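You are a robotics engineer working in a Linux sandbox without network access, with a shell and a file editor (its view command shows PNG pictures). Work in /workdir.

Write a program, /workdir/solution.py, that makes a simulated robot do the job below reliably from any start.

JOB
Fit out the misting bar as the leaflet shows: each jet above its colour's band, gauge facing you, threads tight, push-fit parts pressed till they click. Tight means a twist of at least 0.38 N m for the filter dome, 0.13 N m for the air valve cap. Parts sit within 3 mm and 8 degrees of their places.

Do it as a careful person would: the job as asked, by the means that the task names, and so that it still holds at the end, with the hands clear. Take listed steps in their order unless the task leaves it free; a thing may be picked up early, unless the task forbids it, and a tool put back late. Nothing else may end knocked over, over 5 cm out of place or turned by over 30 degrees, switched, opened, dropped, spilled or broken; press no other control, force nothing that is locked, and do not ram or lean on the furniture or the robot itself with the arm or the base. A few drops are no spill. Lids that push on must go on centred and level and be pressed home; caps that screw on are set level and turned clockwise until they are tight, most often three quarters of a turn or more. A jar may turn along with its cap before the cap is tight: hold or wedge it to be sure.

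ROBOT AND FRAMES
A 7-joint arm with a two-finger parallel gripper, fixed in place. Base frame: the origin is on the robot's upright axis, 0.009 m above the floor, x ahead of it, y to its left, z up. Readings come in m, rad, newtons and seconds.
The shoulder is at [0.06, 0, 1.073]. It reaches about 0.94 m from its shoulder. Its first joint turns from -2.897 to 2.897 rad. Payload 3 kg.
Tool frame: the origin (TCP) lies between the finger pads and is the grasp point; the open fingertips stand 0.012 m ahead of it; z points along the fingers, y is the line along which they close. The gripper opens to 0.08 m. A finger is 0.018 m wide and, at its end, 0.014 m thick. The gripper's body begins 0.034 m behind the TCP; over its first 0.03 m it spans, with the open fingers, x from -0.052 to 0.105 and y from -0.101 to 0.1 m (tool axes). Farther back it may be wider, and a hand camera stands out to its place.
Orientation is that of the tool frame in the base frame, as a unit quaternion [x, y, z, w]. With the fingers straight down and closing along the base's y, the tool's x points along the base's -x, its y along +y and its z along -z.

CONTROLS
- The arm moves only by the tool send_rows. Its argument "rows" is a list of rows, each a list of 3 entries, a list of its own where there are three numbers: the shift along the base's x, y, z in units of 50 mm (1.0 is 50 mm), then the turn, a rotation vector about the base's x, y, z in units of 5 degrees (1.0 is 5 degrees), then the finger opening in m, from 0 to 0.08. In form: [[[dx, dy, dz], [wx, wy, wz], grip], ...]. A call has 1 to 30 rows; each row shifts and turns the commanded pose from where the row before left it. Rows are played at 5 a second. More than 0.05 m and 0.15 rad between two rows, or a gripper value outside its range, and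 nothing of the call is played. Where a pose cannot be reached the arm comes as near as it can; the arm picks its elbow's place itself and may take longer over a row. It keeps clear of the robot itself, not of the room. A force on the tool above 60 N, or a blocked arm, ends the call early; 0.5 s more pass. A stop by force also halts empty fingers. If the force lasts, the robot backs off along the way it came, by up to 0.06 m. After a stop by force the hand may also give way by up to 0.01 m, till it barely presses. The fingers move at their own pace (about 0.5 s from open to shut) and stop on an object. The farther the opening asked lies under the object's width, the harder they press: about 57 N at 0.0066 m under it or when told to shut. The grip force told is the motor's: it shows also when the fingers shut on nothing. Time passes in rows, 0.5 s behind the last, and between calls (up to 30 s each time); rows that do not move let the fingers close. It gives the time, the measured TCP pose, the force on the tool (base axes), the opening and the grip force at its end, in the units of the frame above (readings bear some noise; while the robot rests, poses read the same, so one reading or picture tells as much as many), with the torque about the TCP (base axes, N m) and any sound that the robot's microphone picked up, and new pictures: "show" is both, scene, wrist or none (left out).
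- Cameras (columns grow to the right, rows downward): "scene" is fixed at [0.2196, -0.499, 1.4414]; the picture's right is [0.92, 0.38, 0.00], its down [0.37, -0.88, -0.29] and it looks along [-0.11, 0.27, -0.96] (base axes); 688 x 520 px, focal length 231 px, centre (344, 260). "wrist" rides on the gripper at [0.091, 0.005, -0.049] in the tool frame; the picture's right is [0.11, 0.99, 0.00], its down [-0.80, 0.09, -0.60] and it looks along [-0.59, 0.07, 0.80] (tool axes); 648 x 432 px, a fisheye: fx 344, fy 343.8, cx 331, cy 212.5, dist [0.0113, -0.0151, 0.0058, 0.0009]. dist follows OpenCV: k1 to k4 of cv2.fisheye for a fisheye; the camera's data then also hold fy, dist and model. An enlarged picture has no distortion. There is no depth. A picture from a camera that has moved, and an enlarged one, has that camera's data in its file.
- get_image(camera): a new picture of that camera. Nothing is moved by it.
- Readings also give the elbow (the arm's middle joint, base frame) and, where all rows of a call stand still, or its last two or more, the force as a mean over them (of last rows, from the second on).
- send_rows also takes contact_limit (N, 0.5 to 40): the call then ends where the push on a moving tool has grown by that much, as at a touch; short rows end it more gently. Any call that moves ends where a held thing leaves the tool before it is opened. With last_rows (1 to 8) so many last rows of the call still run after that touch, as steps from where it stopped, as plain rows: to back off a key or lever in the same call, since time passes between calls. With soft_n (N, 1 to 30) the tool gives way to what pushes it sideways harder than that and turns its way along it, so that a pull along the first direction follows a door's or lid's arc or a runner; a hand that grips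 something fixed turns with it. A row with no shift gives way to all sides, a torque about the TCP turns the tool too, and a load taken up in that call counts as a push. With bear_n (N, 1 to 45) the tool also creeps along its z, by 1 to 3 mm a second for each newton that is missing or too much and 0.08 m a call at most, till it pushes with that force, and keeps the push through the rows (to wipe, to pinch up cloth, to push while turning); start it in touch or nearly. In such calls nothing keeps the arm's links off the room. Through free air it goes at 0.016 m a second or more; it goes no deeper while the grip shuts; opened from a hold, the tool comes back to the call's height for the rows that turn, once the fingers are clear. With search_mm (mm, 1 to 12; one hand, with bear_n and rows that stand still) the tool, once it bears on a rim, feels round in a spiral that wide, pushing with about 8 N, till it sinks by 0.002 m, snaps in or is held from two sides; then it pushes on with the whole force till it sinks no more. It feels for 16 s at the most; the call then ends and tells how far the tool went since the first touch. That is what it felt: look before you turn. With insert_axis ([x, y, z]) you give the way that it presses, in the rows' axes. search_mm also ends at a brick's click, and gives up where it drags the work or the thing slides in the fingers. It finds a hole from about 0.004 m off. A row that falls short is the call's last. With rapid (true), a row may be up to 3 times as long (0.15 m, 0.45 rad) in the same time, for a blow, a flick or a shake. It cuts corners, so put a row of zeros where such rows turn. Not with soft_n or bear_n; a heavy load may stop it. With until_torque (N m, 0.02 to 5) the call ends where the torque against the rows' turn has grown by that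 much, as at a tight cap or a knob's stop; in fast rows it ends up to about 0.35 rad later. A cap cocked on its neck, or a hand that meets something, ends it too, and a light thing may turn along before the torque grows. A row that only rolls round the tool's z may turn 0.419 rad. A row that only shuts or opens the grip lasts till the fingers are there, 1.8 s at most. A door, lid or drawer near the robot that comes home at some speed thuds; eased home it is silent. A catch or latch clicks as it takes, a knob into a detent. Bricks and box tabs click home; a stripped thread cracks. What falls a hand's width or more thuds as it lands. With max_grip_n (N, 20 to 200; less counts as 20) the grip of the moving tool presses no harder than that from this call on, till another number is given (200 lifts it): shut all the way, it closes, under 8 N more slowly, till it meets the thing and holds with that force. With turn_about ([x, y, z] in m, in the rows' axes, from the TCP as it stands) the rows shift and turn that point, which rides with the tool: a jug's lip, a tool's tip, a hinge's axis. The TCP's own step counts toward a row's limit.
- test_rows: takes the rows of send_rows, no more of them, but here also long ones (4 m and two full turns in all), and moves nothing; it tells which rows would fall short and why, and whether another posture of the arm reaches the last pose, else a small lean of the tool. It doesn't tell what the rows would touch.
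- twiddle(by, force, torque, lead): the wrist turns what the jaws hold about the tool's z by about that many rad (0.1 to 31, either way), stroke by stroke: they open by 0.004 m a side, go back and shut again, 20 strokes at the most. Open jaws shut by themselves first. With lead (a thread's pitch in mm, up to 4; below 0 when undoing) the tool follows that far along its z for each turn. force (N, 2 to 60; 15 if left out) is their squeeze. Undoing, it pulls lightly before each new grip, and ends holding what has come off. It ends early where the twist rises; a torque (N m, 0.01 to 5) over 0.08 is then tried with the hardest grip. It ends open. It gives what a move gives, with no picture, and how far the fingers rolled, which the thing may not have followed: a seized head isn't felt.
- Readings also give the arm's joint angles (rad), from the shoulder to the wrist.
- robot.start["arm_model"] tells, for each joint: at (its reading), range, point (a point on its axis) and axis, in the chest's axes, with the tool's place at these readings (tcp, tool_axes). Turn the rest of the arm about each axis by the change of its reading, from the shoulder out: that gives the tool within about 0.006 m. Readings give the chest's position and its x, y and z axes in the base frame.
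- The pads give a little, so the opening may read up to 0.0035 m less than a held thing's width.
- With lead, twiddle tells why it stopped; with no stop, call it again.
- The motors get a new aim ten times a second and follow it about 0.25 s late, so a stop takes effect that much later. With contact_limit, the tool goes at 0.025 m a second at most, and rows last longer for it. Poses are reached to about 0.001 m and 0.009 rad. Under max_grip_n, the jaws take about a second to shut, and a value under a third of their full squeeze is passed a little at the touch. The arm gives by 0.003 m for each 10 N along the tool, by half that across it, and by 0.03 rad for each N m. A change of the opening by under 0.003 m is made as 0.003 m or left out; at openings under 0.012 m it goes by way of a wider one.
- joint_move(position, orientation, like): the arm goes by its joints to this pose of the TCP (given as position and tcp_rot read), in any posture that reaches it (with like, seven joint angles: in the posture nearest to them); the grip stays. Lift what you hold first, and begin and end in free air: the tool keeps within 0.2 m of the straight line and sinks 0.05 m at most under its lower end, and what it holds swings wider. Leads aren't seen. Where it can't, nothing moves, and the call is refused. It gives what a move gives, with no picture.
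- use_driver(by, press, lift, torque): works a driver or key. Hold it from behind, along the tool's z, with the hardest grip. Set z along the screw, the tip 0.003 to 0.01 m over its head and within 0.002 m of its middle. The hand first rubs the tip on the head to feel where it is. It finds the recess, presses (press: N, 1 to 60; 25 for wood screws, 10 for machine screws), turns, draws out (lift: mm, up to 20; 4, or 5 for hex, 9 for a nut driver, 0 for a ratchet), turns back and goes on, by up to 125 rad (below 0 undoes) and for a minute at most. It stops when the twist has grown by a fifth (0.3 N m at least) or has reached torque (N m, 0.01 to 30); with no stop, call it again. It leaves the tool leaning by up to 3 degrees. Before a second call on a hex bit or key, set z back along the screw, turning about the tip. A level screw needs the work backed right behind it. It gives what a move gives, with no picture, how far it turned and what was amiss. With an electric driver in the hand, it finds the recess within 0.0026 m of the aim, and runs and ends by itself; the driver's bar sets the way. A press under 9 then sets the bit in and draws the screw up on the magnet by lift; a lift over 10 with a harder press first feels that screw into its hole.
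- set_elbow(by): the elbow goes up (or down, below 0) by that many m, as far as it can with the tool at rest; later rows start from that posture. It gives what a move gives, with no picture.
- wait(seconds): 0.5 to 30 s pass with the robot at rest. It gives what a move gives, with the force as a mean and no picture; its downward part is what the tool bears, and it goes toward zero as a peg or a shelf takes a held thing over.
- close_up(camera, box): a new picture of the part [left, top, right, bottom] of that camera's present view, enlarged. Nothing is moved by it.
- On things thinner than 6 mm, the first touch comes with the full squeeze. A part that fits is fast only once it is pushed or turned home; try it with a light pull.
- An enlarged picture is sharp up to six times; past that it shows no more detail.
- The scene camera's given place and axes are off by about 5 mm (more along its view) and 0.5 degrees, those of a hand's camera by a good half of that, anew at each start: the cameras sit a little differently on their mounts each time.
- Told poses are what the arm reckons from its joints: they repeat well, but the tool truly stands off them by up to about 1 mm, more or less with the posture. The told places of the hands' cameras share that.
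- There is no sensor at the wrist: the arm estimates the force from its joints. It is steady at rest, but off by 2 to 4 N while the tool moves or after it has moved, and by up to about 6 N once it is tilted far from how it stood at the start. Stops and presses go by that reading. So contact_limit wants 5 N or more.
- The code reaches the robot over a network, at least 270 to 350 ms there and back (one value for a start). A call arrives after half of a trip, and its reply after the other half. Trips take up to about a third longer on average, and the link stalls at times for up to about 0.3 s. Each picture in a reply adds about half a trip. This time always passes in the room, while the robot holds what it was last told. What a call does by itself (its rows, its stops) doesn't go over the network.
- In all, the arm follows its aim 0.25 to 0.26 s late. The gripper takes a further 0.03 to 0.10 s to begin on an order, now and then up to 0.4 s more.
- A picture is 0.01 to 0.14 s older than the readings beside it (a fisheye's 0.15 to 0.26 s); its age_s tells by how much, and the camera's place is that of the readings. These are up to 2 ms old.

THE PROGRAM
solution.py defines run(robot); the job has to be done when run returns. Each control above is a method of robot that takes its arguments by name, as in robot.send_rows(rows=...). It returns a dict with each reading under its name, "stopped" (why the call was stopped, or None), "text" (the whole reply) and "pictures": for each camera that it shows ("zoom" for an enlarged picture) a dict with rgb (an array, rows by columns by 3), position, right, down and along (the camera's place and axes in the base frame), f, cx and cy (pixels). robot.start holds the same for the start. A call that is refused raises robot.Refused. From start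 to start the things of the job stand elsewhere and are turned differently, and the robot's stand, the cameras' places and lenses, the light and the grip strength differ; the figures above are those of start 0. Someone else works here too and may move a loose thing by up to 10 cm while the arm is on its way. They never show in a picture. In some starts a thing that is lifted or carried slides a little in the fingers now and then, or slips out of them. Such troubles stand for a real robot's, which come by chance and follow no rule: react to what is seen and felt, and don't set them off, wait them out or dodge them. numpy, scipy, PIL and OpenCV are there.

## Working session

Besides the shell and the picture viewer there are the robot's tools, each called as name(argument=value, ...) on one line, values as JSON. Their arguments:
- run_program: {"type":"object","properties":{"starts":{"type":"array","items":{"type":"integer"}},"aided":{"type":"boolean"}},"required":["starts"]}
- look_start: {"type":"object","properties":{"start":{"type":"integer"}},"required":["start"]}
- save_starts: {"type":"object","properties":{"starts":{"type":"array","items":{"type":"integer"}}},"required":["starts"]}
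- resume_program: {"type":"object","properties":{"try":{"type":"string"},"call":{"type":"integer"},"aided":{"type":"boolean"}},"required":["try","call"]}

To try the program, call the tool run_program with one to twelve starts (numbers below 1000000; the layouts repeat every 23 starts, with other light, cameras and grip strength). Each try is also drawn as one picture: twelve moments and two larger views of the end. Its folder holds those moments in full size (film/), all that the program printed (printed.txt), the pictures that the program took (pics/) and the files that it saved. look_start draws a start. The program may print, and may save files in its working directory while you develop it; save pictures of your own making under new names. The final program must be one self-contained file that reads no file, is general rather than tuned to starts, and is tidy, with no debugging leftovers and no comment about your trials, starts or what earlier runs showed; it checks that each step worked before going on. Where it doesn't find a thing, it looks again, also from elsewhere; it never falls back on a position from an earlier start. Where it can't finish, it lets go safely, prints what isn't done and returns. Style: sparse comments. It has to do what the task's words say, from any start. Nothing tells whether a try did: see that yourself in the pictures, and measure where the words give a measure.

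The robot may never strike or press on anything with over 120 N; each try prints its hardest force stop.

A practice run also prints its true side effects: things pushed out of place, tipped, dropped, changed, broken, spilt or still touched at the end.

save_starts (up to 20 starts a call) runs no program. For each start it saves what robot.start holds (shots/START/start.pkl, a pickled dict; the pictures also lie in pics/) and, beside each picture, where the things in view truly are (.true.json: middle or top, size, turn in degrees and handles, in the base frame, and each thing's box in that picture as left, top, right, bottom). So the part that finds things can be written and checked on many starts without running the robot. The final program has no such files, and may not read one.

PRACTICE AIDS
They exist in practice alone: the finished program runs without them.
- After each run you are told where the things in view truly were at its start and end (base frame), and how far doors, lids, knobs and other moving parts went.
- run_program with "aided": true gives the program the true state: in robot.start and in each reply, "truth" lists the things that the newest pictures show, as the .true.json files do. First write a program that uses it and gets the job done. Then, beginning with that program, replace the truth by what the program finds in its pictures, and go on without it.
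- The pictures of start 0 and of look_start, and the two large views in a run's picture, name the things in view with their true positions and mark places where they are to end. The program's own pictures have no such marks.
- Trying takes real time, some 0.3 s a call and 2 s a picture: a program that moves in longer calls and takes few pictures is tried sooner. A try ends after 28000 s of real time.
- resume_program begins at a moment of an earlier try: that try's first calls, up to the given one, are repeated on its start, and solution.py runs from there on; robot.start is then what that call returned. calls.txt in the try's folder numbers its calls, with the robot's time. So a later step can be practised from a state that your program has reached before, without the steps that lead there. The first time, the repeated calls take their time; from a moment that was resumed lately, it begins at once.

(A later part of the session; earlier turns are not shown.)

run_program(starts=[0,2,7,8,12,13,21,22])

```text
start 0: the program ran to its end; ended at 1329 s after 543 calls; force stops 0; side effects: none; picture: runs/023_start0/film.png
truly, at the start (base frame, m): seal ring middle [0.713, -0.156, 0.759], turned -145.0 degrees; valve float middle [0.642, -0.097, 0.75], turned -32.0 degrees; mesh cartridge middle [0.363, -0.66, 0.762], turned 76.0 degrees; filter dome middle [0.546, -0.337, 0.757], turned 113.0 degrees; air valve cap middle [0.309, -0.766, 0.744], turned -134.0 degrees; small pressure gauge middle [0.602, -0.261, 0.765], turned -2.0 degrees; mist riser middle [0.484, -0.48, 0.778], turned 50.0 degrees; mist riser middle [0.43, -0.512, 0.778], turned -162.0 degrees; mist riser middle [0.375, -0.545, 0.778], turned 144.0 degrees; mist riser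 middle [0.321, -0.577, 0.778], turned 145.0 degrees; blue jet middle [0.205, -0.612, 0.74], turned -54.0 degrees; orange jet middle [0.39, -0.334, 0.74], turned 43.0 degrees; green jet middle [0.554, -0.686, 0.74], turned -119.0 degrees; red jet middle [0.594, -0.59, 0.739], turned -100.0 degrees; mist spreader middle [0.496, -0.232, 0.74], turned 120.0 degrees; mist spreader middle [0.553, -0.137, 0.74], turned 151.0 degrees
truly, at the end (base frame, m): seal ring middle [0.736, -0.322, 0.794], turned -159.0 degrees; filter dome middle [0.736, -0.322, 0.83], turned -57.0 degrees; air valve cap middle [0.46, -0.635, 0.816], turned -10.0 degrees; small pressure gauge middle [0.687, -0.378, 0.814], turned -132.0 degrees; mist riser middle [0.641, -0.429, 0.82], turned 54.0 degrees; mist riser middle [0.596, -0.48, 0.82], turned -144.0 degrees; mist riser middle [0.551, -0.532, 0.82], turned 148.0 degrees; mist riser middle [0.505, -0.583, 0.82], turned 162.0 degrees; blue jet middle [0.641, -0.429, 0.869], turned 139.0 degrees; orange jet middle [0.596, -0.48, 0.869], turned 139.0 degrees; green jet middle [0.551, -0.532, 0.869], turned -139.0 degrees; red jet middle [0.505, -0.583, 0.869], turned 45.0 degrees; mist spreader middle [0.596, -0.48, 0.886], turned 109.0 degrees; mist spreader middle [0.551, -0.532, 0.886], turned 110.0 degrees; mist spreader middle [0.641, -0.429, 0.886], turned -152.0 degrees; mist spreader middle [0.599, -0.572, 0.74], turned -26.0 degrees
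the ring is not seen in the fingers
the ring is not seen in the fingers
the spreader is not where it was expected
there is no room to grip the spreader
there is no room to grip the spreader
there is no room to grip the spreader
ll
    self.attempt(lambda: self.advance(part, slot))
    ~~~~~~~~~~~~^^^^^^^^^^^^^^^^^^^^^^^^^^^^^^^^^^
  File "solution.py", line 1735, in attempt
    self.recover()
    ~~~~~~~~~~~~^^
  File "solution.py", line 1706, in recover
    self.let_go()
    ~~~~~~~~~~~^^
  File "solution.py", line 1585, in let_go
    arm.go(arm.aim.shifted(UP * 0.045), stride=0.012)
    ~~~~~~^^^^^^^^^^^^^^^^^^^^^^^^^^^^^^^^^^^^^^^^^^^
  File "solution.py", line 1085, in go
    raise Setback(f"the arm did not get through ({stopped or 'out of reach'})")
<run_path>.Setback: the arm did not get through (out of reach)

start 2: the program ran to its end; ended at 1714 s after 711 calls; force stops 0; side effects: none; picture: runs/023_start2/film.png
truly, at the start (base frame, m): seal ring middle [0.176, 0.351, 0.77], turned 7.0 degrees; valve float middle [0.409, 0.31, 0.761], turned -28.0 degrees; mesh cartridge middle [-0.037, 0.38, 0.773], turned 113.0 degrees; filter dome middle [0.096, 0.553, 0.769], turned 103.0 degrees; air valve cap middle [0.365, 0.339, 0.756], turned -6.0 degrees; small pressure gauge middle [0.148, 0.434, 0.754], turned -131.0 degrees; mist riser middle [0.516, 0.442, 0.788], turned -5.0 degrees; mist riser middle [0.575, 0.454, 0.788], turned 46.0 degrees; mist riser middle [0.633, 0.467, 0.788], turned 125.0 degrees; mist riser middle [0.692, 0.479, 0.788], turned -86.0 degrees; blue jet middle [0.788, 0.382, 0.752], turned -32.0 degrees; orange jet middle [0.571, 0.504, 0.752], turned -143.0 degrees; green jet middle [0.496, 0.316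, 0.752], turned 124.0 degrees; red jet middle [0.45, 0.524, 0.752], turned 33.0 degrees; mist spreader middle [0.31, 0.506, 0.753], turned -92.0 degrees; mist spreader middle [0.308, 0.392, 0.753], turned 62.0 degrees
truly, at the end (base frame, m): filter dome middle [0.209, 0.567, 0.838], turned 44.0 degrees; air valve cap middle [0.602, 0.595, 0.824], turned 116.0 degrees; small pressure gauge middle [0.278, 0.572, 0.822], turned 4.0 degrees; mist riser middle [0.343, 0.577, 0.828], turned 13.0 degrees; mist riser middle [0.408, 0.582, 0.828], turned 65.0 degrees; mist riser middle [0.473, 0.586, 0.828], turned 144.0 degrees; mist riser middle [0.537, 0.591, 0.828], turned -67.0 degrees; blue jet middle [0.343, 0.577, 0.874], turned -164.0 degrees; orange jet middle [0.408, 0.582, 0.874], turned -38.0 degrees; green jet middle [0.473, 0.586, 0.874], turned -116.0 degrees; red jet middle [0.537, 0.591, 0.874], turned -60.0 degrees; mist spreader middle [0.527, 0.711, 0.752], turned -167.0 degrees; mist spreader middle [0.408, 0.582, 0.891], turned 82.0 degrees; mist spreader middle [0.343, 0.577, 0.891], turned -173.0 degrees; mist spreader middle [0.715, 0.549, 0.753], turned 161.0 degrees; misting parts block middle [0.611, 0.429, 0.751], turned 12.0 degrees
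the spreader does not go into its place
the spreader is not where it was expected
the spreader is not where it was expected
the spreader is not where it was expected
the spreader is not where it was expected
the spreader is not where it was expected
FAILED spreader
the spreader is not where it was expected
the spreader is not where it was expected
the spreader is not where it was expected
the spreader is not where it was expected
the spreader is not where it was expected
the spreader is not where it was expected
FAILED spreader

start 7: the program ran to its end; ended at 1755 s after 726 calls; force stops 0; side effects: none; picture: runs/023_start7/film.png
truly, at the start (base frame, m): seal ring middle [-0.002, 0.678, 0.76], turned -56.0 degrees; valve float middle [0.233, 0.578, 0.751], turned -162.0 degrees; mesh cartridge middle [0.057, 0.758, 0.763], turned 35.0 degrees; filter dome middle [0.206, 0.485, 0.758], turned 119.0 degrees; air valve cap middle [0.514, 0.323, 0.745], turned 36.0 degrees; small pressure gauge middle [0.24, 0.661, 0.748], turned -33.0 degrees; mist riser middle [0.365, 0.556, 0.777], turned 63.0 degrees; mist riser middle [0.414, 0.523, 0.777], turned -44.0 degrees; mist riser middle [0.464, 0.489, 0.777], turned -176.0 degrees; mist riser middle [0.514, 0.456, 0.777], turned 96.0 degrees; blue jet middle [0.4, 0.368, 0.741], turned 83.0 degrees; orange jet middle [0.439, 0.383, 0.741], turned 123.0 degrees; green jet middle [0.542, 0.51, 0.749], turned -102.0 degrees; red jet middle [0.444, 0.569, 0.749], turned 115.0 degrees; mist spreader middle [0.607, 0.425, 0.742], turned 85.0 degrees; mist spreader middle [0.292, 0.405, 0.742], turned -153.0 degrees
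truly, at the end (base frame, m): seal ring middle [0.183, 0.761, 0.793], turned -48.0 degrees; filter dome middle [0.182, 0.762, 0.827], turned 106.0 degrees; air valve cap middle [0.521, 0.56, 0.813], turned -82.0 degrees; small pressure gauge middle [0.242, 0.726, 0.812], turned -31.0 degrees; mist riser middle [0.298, 0.693, 0.817], turned 77.0 degrees; mist riser middle [0.354, 0.66, 0.817], turned -30.0 degrees; mist riser middle [0.409, 0.626, 0.817], turned -161.0 degrees; mist riser middle [0.465, 0.593, 0.817], turned 110.0 degrees; blue jet middle [0.298, 0.693, 0.863], turned -99.0 degrees; orange jet middle [0.354, 0.66, 0.863], turned 179.0 degrees; green jet middle [0.409, 0.626, 0.863], turned -155.0 degrees; red jet middle [0.465, 0.593, 0.863], turned -87.0 degrees; mist spreader middle [0.409, 0.626, 0.88], turned 99.0 degrees; mist spreader middle [0.354, 0.66, 0.88], turned -139.0 degrees; mist spreader middle [0.465, 0.593, 0.88], turned 70.0 degrees; mist spreader middle [0.298, 0.693, 0.88], turned -63.0 degrees
the red jet is not where it was expected
the ring is not seen in the fingers
the ring is not to be found
the ring is not to be found
the ring is not to be found
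the ring is not to be found
FAILED ring
there is no room to grip the red jet
the arm did not get through (stopped in row 28: the held thing left the tool; the commanded pose is now the measured one)

start 8: the program ran to its end; ended at 1331 s after 561 calls; force stops 0; side effects: none; picture: runs/023_start8/film.png
truly, at the start (base frame, m): seal ring middle [0.16, 0.625, 0.775], turned -16.0 degrees; valve float middle [0.689, 0.355, 0.765], turned 167.0 degrees; mesh cartridge middle [0.042, 0.765, 0.778], turned -174.0 degrees; filter dome middle [0.303, 0.504, 0.773], turned 91.0 degrees; air valve cap middle [0.667, 0.16, 0.759], turned -104.0 degrees; small pressure gauge middle [0.171, 0.466, 0.758], turned 57.0 degrees; mist riser middle [0.426, 0.41, 0.793], turned -148.0 degrees; mist riser middle [0.485, 0.384, 0.793], turned -70.0 degrees; mist riser middle [0.544, 0.358, 0.793], turned -75.0 degrees; mist riser middle [0.603, 0.332, 0.793], turned -165.0 degrees; blue jet middle [0.712, 0.319, 0.755], turned 40.0 degrees; orange jet middle [0.454, 0.267, 0.755], turned 149.0 degrees; green jet middle [0.518, 0.456, 0.755], turned 9.0 degrees; red jet middle [0.734, 0.563, 0.755], turned 122.0 degrees; mist spreader middle [0.34, 0.593, 0.756], turned -5.0 degrees; mist spreader middle [0.152, 0.776, 0.756], turned 60.0 degrees
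truly, at the end (base frame, m): seal ring middle [0.304, 0.713, 0.81], turned 55.0 degrees; filter dome middle [0.305, 0.713, 0.847], turned -18.0 degrees; air valve cap middle [0.639, 0.454, 0.832], turned 154.0 degrees; small pressure gauge middle [0.364, 0.667, 0.83], turned -38.0 degrees; mist riser middle [0.419, 0.625, 0.836], turned -141.0 degrees; mist riser middle [0.474, 0.582, 0.836], turned -48.0 degrees; mist riser middle [0.529, 0.54, 0.836], turned -67.0 degrees; mist riser middle [0.584, 0.497, 0.836], turned -158.0 degrees; blue jet middle [0.419, 0.625, 0.886], turned -113.0 degrees; orange jet middle [0.474, 0.582, 0.886], turned -74.0 degrees; green jet middle [0.529, 0.54, 0.886], turned -94.0 degrees; red jet middle [0.734, 0.563, 0.755], turned 122.0 degrees; mist spreader middle [0.586, 0.499, 0.888], turned -14.0 degrees; mist spreader middle [0.474, 0.582, 0.904], turned 37.0 degrees; mist spreader middle [0.419, 0.625, 0.904], turned 85.0 degrees; mist spreader middle [0.529, 0.54, 0.904], turned -141.0 degrees
the arm did not get through (stopped in row 6: the held thing left the tool; the commanded pose is now the measured one)
the ring is not seen in the fingers
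the ring is not seen in the fingers
the ring is not seen in the fingers
the ring is not seen in the fingers
there is no room to grip the red jet
there is no room to grip the red jet
there is no room to grip the red jet
there is no room to grip the red jet
there is no room to grip the red jet
there is no room to grip the red jet
FAILED red jet
FAILED spreader

start 12: the program ran to its end; ended at 1161 s after 501 calls; force stops 0; side effects: none; picture: runs/023_start12/film.png
truly, at the start (base frame, m): seal ring middle [0.113, 0.577, 0.756], turned 153.0 degrees; valve float middle [0.476, 0.386, 0.747], turned -47.0 degrees; mesh cartridge middle [0.071, 0.741, 0.759], turned -75.0 degrees; filter dome middle [0.264, 0.571, 0.754], turned -12.0 degrees; air valve cap middle [0.644, 0.347, 0.742], turned 114.0 degrees; small pressure gauge middle [0.13, 0.668, 0.741], turned 110.0 degrees; mist riser middle [0.359, 0.373, 0.773], turned -136.0 degrees; mist riser middle [0.404, 0.337, 0.773], turned 62.0 degrees; mist riser middle [0.449, 0.301, 0.773], turned 130.0 degrees; mist riser middle [0.494, 0.265, 0.773], turned 150.0 degrees; blue jet middle [0.366, 0.289, 0.752], turned 132.0 degrees; orange jet middle [0.219, 0.463, 0.738], turned 66.0 degrees; green jet middle [0.333, 0.469, 0.738], turned -27.0 degrees; red jet middle [0.55, 0.174, 0.738], turned 137.0 degrees; mist spreader middle [0.186, 0.42, 0.739], turned -58.0 degrees; mist spreader middle [0.303, 0.396, 0.739], turned 95.0 degrees
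truly, at the end (base frame, m): seal ring middle [0.279, 0.683, 0.788], turned 136.0 degrees; filter dome middle [0.279, 0.683, 0.821], turned 110.0 degrees; air valve cap middle [0.552, 0.42, 0.807], turned 16.0 degrees; small pressure gauge middle [0.327, 0.636, 0.807], turned -179.0 degrees; mist riser middle [0.372, 0.593, 0.811], turned -119.0 degrees; mist riser middle [0.417, 0.55, 0.811], turned 79.0 degrees; mist riser middle [0.462, 0.507, 0.811], turned 147.0 degrees; mist riser middle [0.507, 0.463, 0.811], turned 166.0 degrees; blue jet middle [0.372, 0.593, 0.856], turned 148.0 degrees; orange jet middle [0.417, 0.55, 0.856], turned -108.0 degrees; green jet middle [0.462, 0.507, 0.856], turned -118.0 degrees; red jet middle [0.507, 0.463, 0.856], turned -103.0 degrees; mist spreader middle [0.462, 0.507, 0.872], turned -87.0 degrees; mist spreader middle [0.417, 0.55, 0.872], turned 51.0 degrees; mist spreader middle [0.372, 0.593, 0.872], turned -38.0 degrees; mist spreader middle [0.507, 0.463, 0.872], turned -103.0 degrees
the ring is not seen in the fingers
the arm did not get through (out of reach)
FAILED gauge

start 13: the program ran to its end; ended at 1719 s after 732 calls; force stops 0; side effects: none; picture: runs/023_start13/film.png
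truly, at the start (base frame, m): seal ring middle [0.264, 0.505, 0.773], turned 107.0 degrees; valve float middle [0.757, 0.006, 0.764], turned 123.0 degrees; mesh cartridge middle [0.44, 0.4, 0.776], turned -144.0 degrees; filter dome middle [0.358, 0.571, 0.771], turned -87.0 degrees; air valve cap middle [0.733, 0.098, 0.759], turned -41.0 degrees; small pressure gauge middle [0.304, 0.657, 0.757], turned -59.0 degrees; mist riser middle [0.487, 0.252, 0.79], turned 15.0 degrees; mist riser middle [0.534, 0.218, 0.79], turned -28.0 degrees; mist riser middle [0.582, 0.183, 0.79], turned -144.0 degrees; mist riser middle [0.63, 0.149, 0.79], turned -16.0 degrees; blue jet middle [0.589, 0.391, 0.763], turned -95.0 degrees; orange jet middle [0.336, 0.379, 0.755], turned -31.0 degrees; green jet middle [0.408, 0.233, 0.755], turned -3.0 degrees; red jet middle [0.452, 0.463, 0.755], turned 146.0 degrees; mist spreader middle [0.568, 0.283, 0.756], turned 76.0 degrees; mist spreader middle [0.715, 0.314, 0.764], turned -109.0 degrees
truly, at the end (base frame, m): mesh cartridge middle [0.471, 0.73, 0.761], turned 124.0 degrees; air valve cap middle [0.696, 0.275, 0.826], turned 7.0 degrees; small pressure gauge middle [0.515, 0.538, 0.824], turned -55.0 degrees; mist riser middle [0.552, 0.485, 0.83], turned 19.0 degrees; mist riser middle [0.588, 0.433, 0.83], turned -8.0 degrees; mist riser middle [0.624, 0.38, 0.83], turned -125.0 degrees; mist riser middle [0.66, 0.327, 0.83], turned -10.0 degrees; blue jet middle [0.552, 0.485, 0.875], turned 96.0 degrees; orange jet middle [0.588, 0.433, 0.875], turned -112.0 degrees; green jet middle [0.624, 0.38, 0.875], turned -112.0 degrees; red jet middle [0.66, 0.327, 0.875], turned -169.0 degrees; mist spreader middle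 [0.588, 0.433, 0.892], turned 80.0 degrees; mist spreader middle [0.624, 0.38, 0.892], turned 151.0 degrees; mist spreader middle [0.552, 0.485, 0.892], turned 158.0 degrees; mist spreader middle [0.445, 0.751, 0.756], turned 24.0 degrees; leaflet middle [0.737, 0.67, 0.872], turned -62.0 degrees
the blue jet is not where it was expected
the ring is not seen in the fingers
the ring is not seen in the fingers
the ring is not seen in the fingers
the ring is not seen in the fingers
the ring is not to be found
FAILED ring
the dome is not where it was expected
the fingers met something on the way to the spreader
the fingers met something on the way to the spreader
the fingers met something on the way to the spreader
the fingers met something on the way to the spreader
the fingers met something on the way to the spreader
the fingers met something on the way to the spreader
FAILED spreader

start 21: the program ran to its end; ended at 1558 s after 644 calls; force stops 0; side effects: none; picture: runs/023_start21/film.png
truly, at the start (base frame, m): seal ring middle [0.219, 0.625, 0.766], turned -48.0 degrees; valve float middle [0.496, 0.236, 0.757], turned -174.0 degrees; mesh cartridge middle [0.357, 0.434, 0.768], turned 165.0 degrees; filter dome middle [0.334, 0.815, 0.764], turned 91.0 degrees; air valve cap middle [0.699, 0.215, 0.752], turned -64.0 degrees; small pressure gauge middle [0.259, 0.702, 0.75], turned 28.0 degrees; mist riser middle [0.504, 0.401, 0.782], turned -48.0 degrees; mist riser middle [0.543, 0.359, 0.782], turned -48.0 degrees; mist riser middle [0.581, 0.317, 0.782], turned -48.0 degrees; mist riser middle [0.619, 0.275, 0.782], turned -48.0 degrees; blue jet middle [0.74, 0.276, 0.748], turned 97.0 degrees; orange jet middle [0.653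, 0.313, 0.748], turned -16.0 degrees; green jet middle [0.761, 0.222, 0.748], turned 128.0 degrees; red jet middle [0.587, 0.599, 0.748], turned -68.0 degrees; mist spreader middle [0.394, 0.615, 0.749], turned -122.0 degrees; mist spreader middle [0.335, 0.506, 0.749], turned 37.0 degrees
truly, at the end (base frame, m): seal ring middle [0.217, 0.625, 0.766], turned -48.0 degrees; filter dome middle [0.426, 0.687, 0.829], turned 80.0 degrees; air valve cap middle [0.677, 0.411, 0.816], turned -119.0 degrees; small pressure gauge middle [0.47, 0.638, 0.815], turned -47.0 degrees; mist riser middle [0.512, 0.593, 0.82], turned -35.0 degrees; mist riser middle [0.553, 0.548, 0.82], turned -35.0 degrees; mist riser middle [0.594, 0.502, 0.82], turned -35.0 degrees; mist riser middle [0.636, 0.457, 0.82], turned -35.0 degrees; blue jet middle [0.512, 0.593, 0.864], turned -123.0 degrees; orange jet middle [0.553, 0.548, 0.864], turned -81.0 degrees; green jet middle [0.594, 0.502, 0.864], turned -137.0 degrees; red jet middle [0.636, 0.457, 0.864], turned -81.0 degrees; mist spreader middle [0.636, 0.457, 0.88], turned -140.0 degrees; mist spreader middle [0.553, 0.548, 0.88], turned 35.0 degrees; mist spreader middle [0.594, 0.502, 0.88], turned -43.0 degrees; mist spreader middle [0.512, 0.593, 0.88], turned -17.0 degrees
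the float is not where it was expected
the ring is not seen in the fingers
the ring is not seen in the fingers
the ring is not seen in the fingers
the ring is not seen in the fingers
the ring is not seen in the fingers
there is no room to grip the ring
FAILED ring

start 22: the program ran to its end; ended at 1617 s after 671 calls; force stops 0; side effects: none; picture: runs/023_start22/film.png
truly, at the start (base frame, m): seal ring middle [0.191, 0.573, 0.768], turned -39.0 degrees; valve float middle [0.596, 0.145, 0.759], turned -130.0 degrees; mesh cartridge middle [0.306, 0.688, 0.771], turned -124.0 degrees; filter dome middle [0.316, 0.821, 0.766], turned -13.0 degrees; air valve cap middle [0.655, 0.127, 0.753], turned 141.0 degrees; small pressure gauge middle [0.435, 0.542, 0.756], turned -62.0 degrees; mist riser middle [0.489, 0.398, 0.787], turned 156.0 degrees; mist riser middle [0.535, 0.355, 0.787], turned -54.0 degrees; mist riser middle [0.582, 0.311, 0.787], turned 116.0 degrees; mist riser middle [0.628, 0.267, 0.787], turned -137.0 degrees; blue jet middle [0.507, 0.433, 0.749], turned 112.0 degrees; orange jet middle [0.649, 0.332, 0.749], turned -174.0 degrees; green jet middle [0.488, 0.226, 0.749], turned 104.0 degrees; red jet middle [0.537, 0.401, 0.748], turned 31.0 degrees; mist spreader middle [0.312, 0.62, 0.749], turned 22.0 degrees; mist spreader middle [0.182, 0.496, 0.749], turned 88.0 degrees
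truly, at the end (base frame, m): seal ring middle [0.191, 0.573, 0.768], turned -37.0 degrees; filter dome middle [0.414, 0.648, 0.84], turned -35.0 degrees; air valve cap middle [0.716, 0.356, 0.825], turned -151.0 degrees; small pressure gauge middle [0.468, 0.596, 0.823], turned -44.0 degrees; mist riser middle [0.517, 0.548, 0.829], turned 157.0 degrees; mist riser middle [0.567, 0.5, 0.829], turned -38.0 degrees; mist riser middle [0.616, 0.452, 0.829], turned 117.0 degrees; mist riser middle [0.666, 0.404, 0.829], turned -136.0 degrees; blue jet middle [0.517, 0.548, 0.878], turned -114.0 degrees; orange jet middle [0.567, 0.5, 0.878], turned -100.0 degrees; green jet middle [0.616, 0.452, 0.878], turned -74.0 degrees; red jet middle [0.666, 0.404, 0.878], turned -47.0 degrees; mist spreader middle [0.567, 0.5, 0.896], turned 53.0 degrees; mist spreader middle [0.616, 0.452, 0.896], turned 44.0 degrees; mist spreader middle [0.517, 0.548, 0.896], turned 83.0 degrees; mist spreader middle [0.666, 0.404, 0.896], turned -110.0 degrees
the ring is not seen in the fingers
the ring is not seen in the fingers
the ring is not seen in the fingers
the ring is not seen in the fingers
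the ring is not seen in the fingers
the ring is not seen in the fingers
FAILED ring
there is no room to grip the blue jet
the red jet does not go into its place
```

```bash
cd /workdir; wc -l src/*.py; ls runs | tail -30
```

```text
   86 src/a_geom.py
   99 src/b_lathe.py
  228 src/c_view.py
   81 src/d_models.py
   89 src/e_bar.py
  377 src/f_bench.py
  159 src/g_arm.py
  243 src/h_plan.py
  391 src/i_job.py
 1753 total
010_start14
010_start15
010_start16
010_start17
010_start18
010_start19
010_start20
010_start21
010_start22
011_start7
012_start7
013_start7
014_start7
015_start7
016_start7
017_start7
018_start7
019_start7
020_start7
021_start12
021_start18
022_start18
023_start0
023_start12
023_start13
023_start2
023_start21
023_start22
023_start7
023_start8
```

```bash
cd /workdir; cat src/i_job.py
```

```text
# ---------------------------------------------------------------- the job

TILES = [(x, -0.17) for x in (0.42, 0.18, -0.06, -0.3)] + [(x, 0.03) for x in (-0.3, -0.06, 0.18, 0.42)]
ATTEMPTS = 6
TIGHT = {"cap": 0.35, "dome": 0.8}


class Job:
    def __init__(self, robot):
        self.arm = Arm(robot)
        self.bench = self.held = self.hold = None
        self.slots = []

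    # ---- getting about

    def planner(self, *but):
        return Planner(self.arm, self.bench, self.bench.solids(*but))

    def travel(self, goal, opening=None):
        """Goes up, across and down, just high enough to pass over everything."""
        arm, relief = self.arm, self.planner().relief
        path = [arm.aim] + arm.between(arm.aim, goal)
        points = hand_points(round(max(arm.width, 0) / MM))
        if self.held:
            points = np.concatenate([points, self.hold(self.held.shape.points)])
        elif opening is not None:
            points = np.concatenate([points, hand_points(round(opening / MM))])
        level = max(pose.p[2] + relief.lift(pose(points), WIDE) for pose in path) + 0.018
        path = [pose.shifted(UP * max(level - pose.p[2], 0)) for pose in path]
        if opening is not None:
            if level > arm.aim.p[2] + 0.012:
                arm.go(path[0])
            arm.opening = opening
        arm.go(path[0], *path, path[-1], goal, stride=0.018 if self.held else 0.035)

    def look_at(self, point, distance, radius, roll=0.0, pitch=-0.5):
        arm, planner = self.arm, self.planner()
        for pitch in np.arange(pitch, 0.8, 0.1):
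            tool = arm.aimed_at(point, hand_down(arm.bearing(point) + roll, pitch), distance, 0.1)
            if planner.relief.hand_lift(tool, 0.08, WIDE) < -0.02 and planner.reaches(tool):
                self.travel(tool, 0.08)
                return [arm.close_up(point, radius)]
        return []

    # ---- finding things

    def spot(self):
        """Swings round until the bar is in sight, and returns roughly where it is."""
        arm, best = self.arm, (0.0, None)
        first = arm.bearing(arm.tool.p)
        for bearing in first + np.array([0, -0.7, 0.7, 1.4, -1.4]):
            goal = Pose(arm.shoulder * [1, 1, 0] + heading(bearing) * 0.55 + UP * (BENCH_HEIGHT + 0.38), hand_down(bearing, -0.15))
            arm.go(*arm.between(arm.aim, goal))
            best = max(best, spot_bar(arm.picture()), key=lambda b: b[0])
            if best[0] > 0.3:
                break
        if best[1] is None:
            raise Setback("the misting bar is not in sight")
        goal = arm.aimed_at(best[1]([0.06, 0, 0.03]), hand_down(azimuth(best[1].R[:, 1]), -0.1), 0.36, 0.15)
        arm.go(*arm.between(arm.aim, goal))
        return spot_bar(arm.picture())[1] or best[1]

    def find_bar(self):
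        """Measures the bar from several sides, which also tells how the camera sits on the hand."""
        arm = self.arm
        arm.grip(0)
        notch = arm.close_up(arm.tool(UP * 3 * MM), 0.018)
        arm.opening = 0.08
        rough = self.spot()
        sightings = [s for x in (-0.03, 0.16) for s in sight_ports(arm.close_up(rough([x, 0, 0.05]), 0.14), rough, 1.0, 0.026)]
        if len(sightings) < 4:
            raise Setback("the ports of the misting bar are not in sight")
        bar, scale, arm.mount, _ = solve_bar(sightings, rough)
        views = []
        for x, yaw, pitch, ahead in ((0.03, 0, -0.15, 0), (0.1, 1.3, 0, 0), (0.1, -1.3, 0, 0), (0.16, 0, 0.5, 0.35)):
            point = bar([x, 0, PORT_TOP * MM])
            tool = arm.aimed_at(point, hand_down(azimuth(bar.R[:, 1]) + yaw, pitch), 0.195, ahead)
            tool.p[2] = max(tool.p[2], bar.p[2] + 0.15)
            if arm.solve(tool) is not None:
                arm.go(*arm.between(arm.aim, tool))
                views.append(arm.close_up(point, 0.06))
                sightings += sight_ports(views[-1], bar, scale, 0.02)
                bar, scale, arm.mount, _ = solve_bar(sightings, rough)
        notch.remount(arm.mount)
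        bar, scale, arm.mount, misses = solve_bar(sightings + sight_notch(notch), rough)
        if (misses < MM).sum() < 8 or not views:
            raise Setback("the misting bar could not be measured")
        self.bench = Bench(bar, scale, views)
        self.slots = self.bench.slots()

    def tour(self, roll=0.0):
        return [view for x, y in TILES for view in self.look_at(self.bench.bar([x, y, 0]), 0.42, 0.2, roll)]

    def survey(self):
        bench, views = self.bench, self.tour()
        bench.map_top(views)
        bench.search(views)
        if not all(part.pose for part in bench.parts):
            bench.search(self.tour(0.8))
        bench.map_holders(views)

    def seek(self, part):
        """Looks for a part that is not where it was: there first, then all over the bench."""
        bench = self.bench
        for roll in (0.0, -0.9, 0.9):
            if part.last is not None and not part.pose:
                bench.search(self.look_at(np.array([*part.last[:2], bench.level]), 0.33, 0.15, roll))
            if not part.pose:
                bench.search(self.tour(roll))
        if not part.pose:
            raise Setback(f"the {part.name} is not to be found")

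    def sight(self, part, slot=None):
        """A close look at a part that should be about where it was left, or in that slot."""
        bench, pose = self.bench, part.pose
        seat = slot and Pose(slot.seat.p, swing(pose.axis, UP) @ pose.R)
        part.last = (seat or pose)(part.shape.middle)
        view = self.arm.close_up(part.last, part.shape.reach + 0.016)
        part.pose = (seat and bench.in_mouth(view, part, seat)) or bench.confirm(view, part, pose)
        if not part.pose:
            raise Setback(f"the {part.name} is not where it was expected")
        if part.kind == "gauge":
            bench.find_dial([view], part)

    # ---- handling

    def take(self, part, choose):
        """Grips the part as choose(planner) says, and returns the rest of what that says."""
        arm, looked = self.arm, False
        for _ in range(4):
            plan = choose(self.planner(part))
            if not plan:
                raise Setback(f"there is no room to grip the {part.name}")
            grasp, rest = plan
            if looked and norm(rotvec(grasp.tool.R @ arm.tool.R.T)) < 0.35:
                break
            self.travel(grasp.tool.shifted(UP * (0.03 + 0.6 * part.shape.reach)), max(grasp.opening, 0.045))
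            self.sight(part)
            looked = True
        self.close_on(grasp.tool, grasp.opening, grasp.width, part)
        hold = arm.tool.inv() * part.pose
        grip = hold(UP * HANDLING[part.kind].grip * self.bench.mm)
        if grasp.square:
            hold = hold.turned(swing(hold.axis, hold.axis * [1, 0, 1]), grip)
        self.held, self.hold, part.pose = part, hold.shifted(-EY * grip[1]), None
        if part.kind == "ring":  # it springs out of the fingers if it comes off its peg fast
            top = arm.aim.shifted(UP * 0.013)
            for _ in range(3):
                if not arm.move(top, stride=MM):
                    break
        arm.go(arm.aim.shifted(UP * 0.02), stride=0.006)
        return rest

    def close_on(self, tool, opening, width, part):
        arm = self.arm
        arm.opening = opening
        arm.go(tool.shifted(UP * max(arm.aim.p[2] - tool.p[2] - 0.012, 0.01)))
        if arm.move(tool, stride=0.005, contact_limit=9) and arm.tool.p[2] > tool.p[2] + 2 * MM:
            raise Setback(f"the fingers met something on the way to the {part.name}")
        arm.grip(0, HANDLING[part.kind].force)
        if not 0.3 * width < arm.width < width + 0.008:
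            raise Setback(f"the fingers did not get the {part.name}")
        if part.kind == "ring":  # off its peg it takes only a light grip, so the peg serves as a gauge for that
            width = arm.width
            arm.grip(width + 0.012)
            arm.grip(width + 0.55 * MM)

    def drag(self, part):
        """Slides a low part out of a corner with the fingertips on top of it; tells whether that was possible."""
        arm = self.arm
        for looked in (False, True):
            plan = part.pose(part.shape.points)[:, 2].max() < self.bench.level + 0.036 and self.planner(part).drag(part)
            if not plan:
                return False
            tool, shift = plan
            self.travel(tool.shifted(UP * 0.03), 0)
            if not looked:
                self.sight(part)
        arm.move(tool.shifted(-UP * 5 * MM), stride=0.002, contact_limit=6)
        pressed = arm.aim.shifted(-UP * 2.5 * MM)
        arm.move(pressed)
        arm.move(pressed.shifted(shift), stride=0.003, contact_limit=14)
        part.pose = part.pose.shifted((arm.tool.p - tool.p) * [1, 1, 0])
        arm.go(arm.aim.shifted(UP * 0.045), stride=0.012)
        self.sight(part)
        return True

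    def make_room(self, part, slot):
        """Frees a part that can't be gripped, by moving a neighbour or by sliding it."""
        near = [p for p in self.bench.parts if p.pose and p is not part and not p.fitted and p.kind != "ring"]
        for other in sorted(near, key=lambda p: norm(p.pose.p - part.pose.p))[:3]:
            if self.planner(part, other).ease(part) < np.inf and self.planner(other).ease(other) < np.inf:
                return self.move_away(other)
        if not self.drag(part):
            raise Setback(f"there is no room to grip the {part.name}")

    def move_away(self, part):
        slot, later = self.future(part)
        self.set_down(self.take(part, lambda planner: planner.detour(part, slot, later)))

    def check_hold(self):
        """Looks how the part sits in the fingers."""
        arm, part = self.arm, self.held
        pose = arm.tool * self.hold
        view = arm.close_up(pose(part.shape.middle), part.shape.reach + 0.01)
        best = (0.0, None)
        for drop, tip in ((0, 0), (5 * MM, 0), (0, 0.25), (0, -0.25), (5 * MM, 0.25), (5 * MM, -0.25), (0, 0.6), (0, -0.6)):
            start = pose.turned(turn(arm.tool.R[:, 1] * tip), arm.tool(UP * PAD_NOTCH[2])).shifted(-UP * drop)
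            loose = 0.08 if part.kind in ("gauge", "spreader", "ring") else 0.02
            found = fit([view], part.shape, start, [2 * MM, 0.5 * MM, 2 * MM, loose, 0.1, loose], (), (4 * MM,) + FINE, arm.tool.R)
            best = max(best, (self.bench.likeness(view, part, found, ())[0], found), key=lambda b: b[0])
            if best[0] > 0.7:
                break
        if best[0] < 0.4:
            raise Setback(f"the {part.name} is not seen in the fingers")
        self.hold = arm.tool.inv() * best[1]

    def let_go(self):
        arm = self.arm
        arm.grip(arm.width + 0.01)
        if self.held:
            self.held.pose, self.held = arm.tool * self.hold, None
        arm.go(arm.aim.shifted(UP * 0.045), stride=0.012)

    def set_down(self, rest):
        arm, part = self.arm, self.held
        self.travel((rest * self.hold.inv()).shifted(UP * 0.015))
        arm.move(rest * self.hold.inv(), stride=0.003, contact_limit=7)
        self.let_go()
        part.pose = rest

    def sight_mouth(self, slot):
        """How far the mouth lies off its expected place, as the hand's camera has it now."""
        arm, (shape, pose) = self.arm, slot.host
        view = arm.close_up(slot.mouth - UP * 5 * MM, shape.radius + 0.012)
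        others = [(s, p) for s, p in self.bench.solids() if norm(p.p - slot.mouth) < 0.1 and s is not shape]
        others.append((self.held.shape, arm.tool * self.hold))
        found = fit([view], shape, pose, [1.2 * MM, 1.2 * MM, 0.5 * MM, 1e-4, 1e-4, 1e-4], others, (3 * MM,) + FINE)
        return found.p - pose.p

    def insert(self, slot):
        """Carries the held part to its place and lowers it in; returns the lowest pose for the tool."""
        arm, part, planner = self.arm, self.held, self.planner()
        above = UP * (slot.depth + 0.007 + (50 * self.bench.mm if part.kind == "dome" else 0))
        nudges = [(0, 0), (0, 0), (1.5, 0), (-1.5, 0), (0, 1.5), (0, -1.5)]
        for _ in range(12):
            seat = planner.seating(slot, self.hold, arm.width)
            if not seat or not nudges:
                break
            hover = seat.shifted(above) * self.hold.inv()
            if norm(rotvec(hover.R @ arm.tool.R.T)) < 0.4 and norm((hover.p - arm.tool.p)[:2]) < 0.02:
                arm.go(arm.aim.shifted(UP * max(hover.p[2] - arm.aim.p[2], 0)), hover, stride=0.01)
            else:
                self.travel(hover)
            self.check_hold()
            if angle((arm.tool * self.hold).axis, UP) > 0.12:
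                continue
            along, across = nudges.pop(0)
            side = arm.tool.R[:, 1]
            seat = seat.shifted(self.sight_mouth(slot) + (along * np.cross(side, UP) + across * side) * MM)
            home = seat * self.hold.inv()
            short = self.stop_short(slot, home, planner)
            arm.go(home.shifted(above - UP * 3 * MM))
            arm.move(home.shifted(UP * short), stride=0.003, contact_limit=8)
            if arm.tool.p[2] < home.p[2] + max(slot.depth + (3 if part.kind == "dome" else -2.5) * MM, short + MM):
                return home.shifted(UP * short)
        raise Setback(f"the {part.name} does not go into its place")

    def stop_short(self, slot, home, planner):
        if HANDLING[slot.kind].fixing == "loose":
            return max(planner.relief.hand_lift(home, self.arm.width + 2 * MM, SNUG) + MM, 0)
        return 3 * MM if slot.kind == "gauge" else 0

    def press(self, lowest, done):
        """Presses the held part down, harder each time, till done() holds."""
        for force in (16, 28, 40):
            if not done():
                self.arm.move(lowest.shifted(-UP * force * 0.8 * MM), stride=0.003, contact_limit=force)
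        return done()

    def screw(self, part, slot):
        arm = self.arm
        grip, bearing = part.pose.p + UP * (HANDLING[part.kind].grip * self.bench.mm + PAD_NOTCH[2]), arm.bearing(slot.mouth)
        leans = (Pose(grip, hand_down(bearing, pitch)) for pitch in np.arange(0, 0.2, 0.01))
        tool = next((tool for tool in leans if arm.solve(tool.shifted(heading(bearing) * 4 * MM)) is not None), None)
        if not tool:
            raise Setback(f"the {part.name} is too far off to be turned")
        width = 2 * part.shape.radius
        self.travel(tool.shifted(UP * 0.05), width + 0.014)
        self.close_on(tool, width + 0.014, width, part)
        tight = False
        for _ in range(2):
            tight = tight or "torque" in (arm.twiddle(by=20, force=35, lead=2.5, torque=TIGHT[part.kind]) or "")
        self.let_go()
        return tight

    def on_seat(self, part, slot):
        """How far the part stands above its seat, or None if it is not in the mouth."""
        off = part.pose.p - slot.seat.p
        if norm(off[:2]) < 4 * MM and off[2] < slot.depth and part.pose.axis[2] > 0.98:
            return off[2]
        return None

    def advance(self, part, slot):
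        """Takes the part one step toward its place."""
        arm, fixing = self.arm, HANDLING[part.kind].fixing
        if not part.pose:
            self.seek(part)
        if fixing == "thread" and self.on_seat(part, slot) is not None:
            fast = self.screw(part, slot)
        elif self.planner(part).ease(part) == np.inf:
            return self.make_room(part, slot)
        else:
            rest = self.take(part, lambda planner: planner.next_move(part, slot))
            if rest:
                return self.set_down(rest)
            arm.clicked = False
            lowest = self.insert(slot)
            facing = part.kind != "gauge" or angle((lowest * self.hold).R[:, 1], slot.seat.R[:, 1]) < 0.06
            if part.kind == "cartridge":
                self.press(lowest, lambda: arm.tool.p[2] < lowest.p[2] + 1.2 * MM)
            fast = fixing == "loose" or (fixing == "click" and facing and self.press(lowest, lambda: arm.clicked))
            self.let_go()
        self.sight(part, slot)
        if fast and part.kind == "gauge":
            self.bench.find_dial(self.look_at(part.pose(GAUGE_CENTRE * MM), 0.22, 0.05, pitch=0.1), part)
            fast = angle(part.pose.R[:, 1], slot.seat.R[:, 1]) < np.radians(6)
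        height = self.on_seat(part, slot)
        part.fitted = fast and height is not None and height < 2.5 * MM

    def recover(self):
        """Gets the hand free and empty again after a setback."""
        arm, part = self.arm, self.held
        if part:
            arm.move(arm.aim.shifted(UP * 0.03), stride=0.008)
            part.last = arm.tool.p
            try:
                self.check_hold()
                planner = self.planner()
                rests = planner.rests(part, arm.tool * self.hold, arm.tool, arm.width)
                return self.set_down(next(rest for rest in rests if planner.reaches(rest * self.hold.inv())))
            except (Setback, StopIteration):
                self.held = None
        self.let_go()

    def future(self, part):
        """The part's slot, and a planner for the time when the slots before that are filled."""
        index = max(i for i, slot in enumerate(self.slots) if slot.name == part.name)
        earlier = self.slots[:index]
        gone = [p for p in self.bench.parts if p.name != part.name and any(slot.name == p.name for slot in earlier)]
        seated = [(self.bench.shapes[slot.kind], slot.seat) for slot in earlier]
        return self.slots[index], Planner(self.arm, self.bench, self.bench.solids(part, *gone) + seated)

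    def move_out(self, turn_of):
        """Moves out the parts that would be boxed in by the time of their turn."""
        for part in self.bench.parts:
            if part.fitted or not part.pose or part.name == turn_of.name or part.pose is part.safe_at:
                continue
            then = self.future(part)[1].ease(part)
            if then < 1.2:
                part.safe_at = part.pose
                continue
            if then == np.inf and self.planner(part).ease(part) == np.inf:
                self.attempt(lambda: self.drag(part))
            if part.pose and self.planner(part).ease(part) < then - 0.4:
                self.attempt(lambda: self.move_away(part))

    def attempt(self, step):
        try:
            step()
        except Setback as setback:
            print(setback)
            self.recover()

    def fill(self, slot):
        self.move_out(slot)
        for _ in range(ATTEMPTS):
            spare = [part for part in self.bench.parts if part.name == slot.name and not part.fitted]
            part = min(spare, key=lambda p: self.planner(p).ease(p) + norm(p.pose.p - slot.seat.p) if p.pose and spare[1:] else 0)
            self.attempt(lambda: self.advance(part, slot))
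            if part.fitted:
                return True
        return False


def run(robot):
    job = Job(robot)
    job.find_bar()
    job.survey()
    for slot in job.slots:
        job.fill(slot)
```

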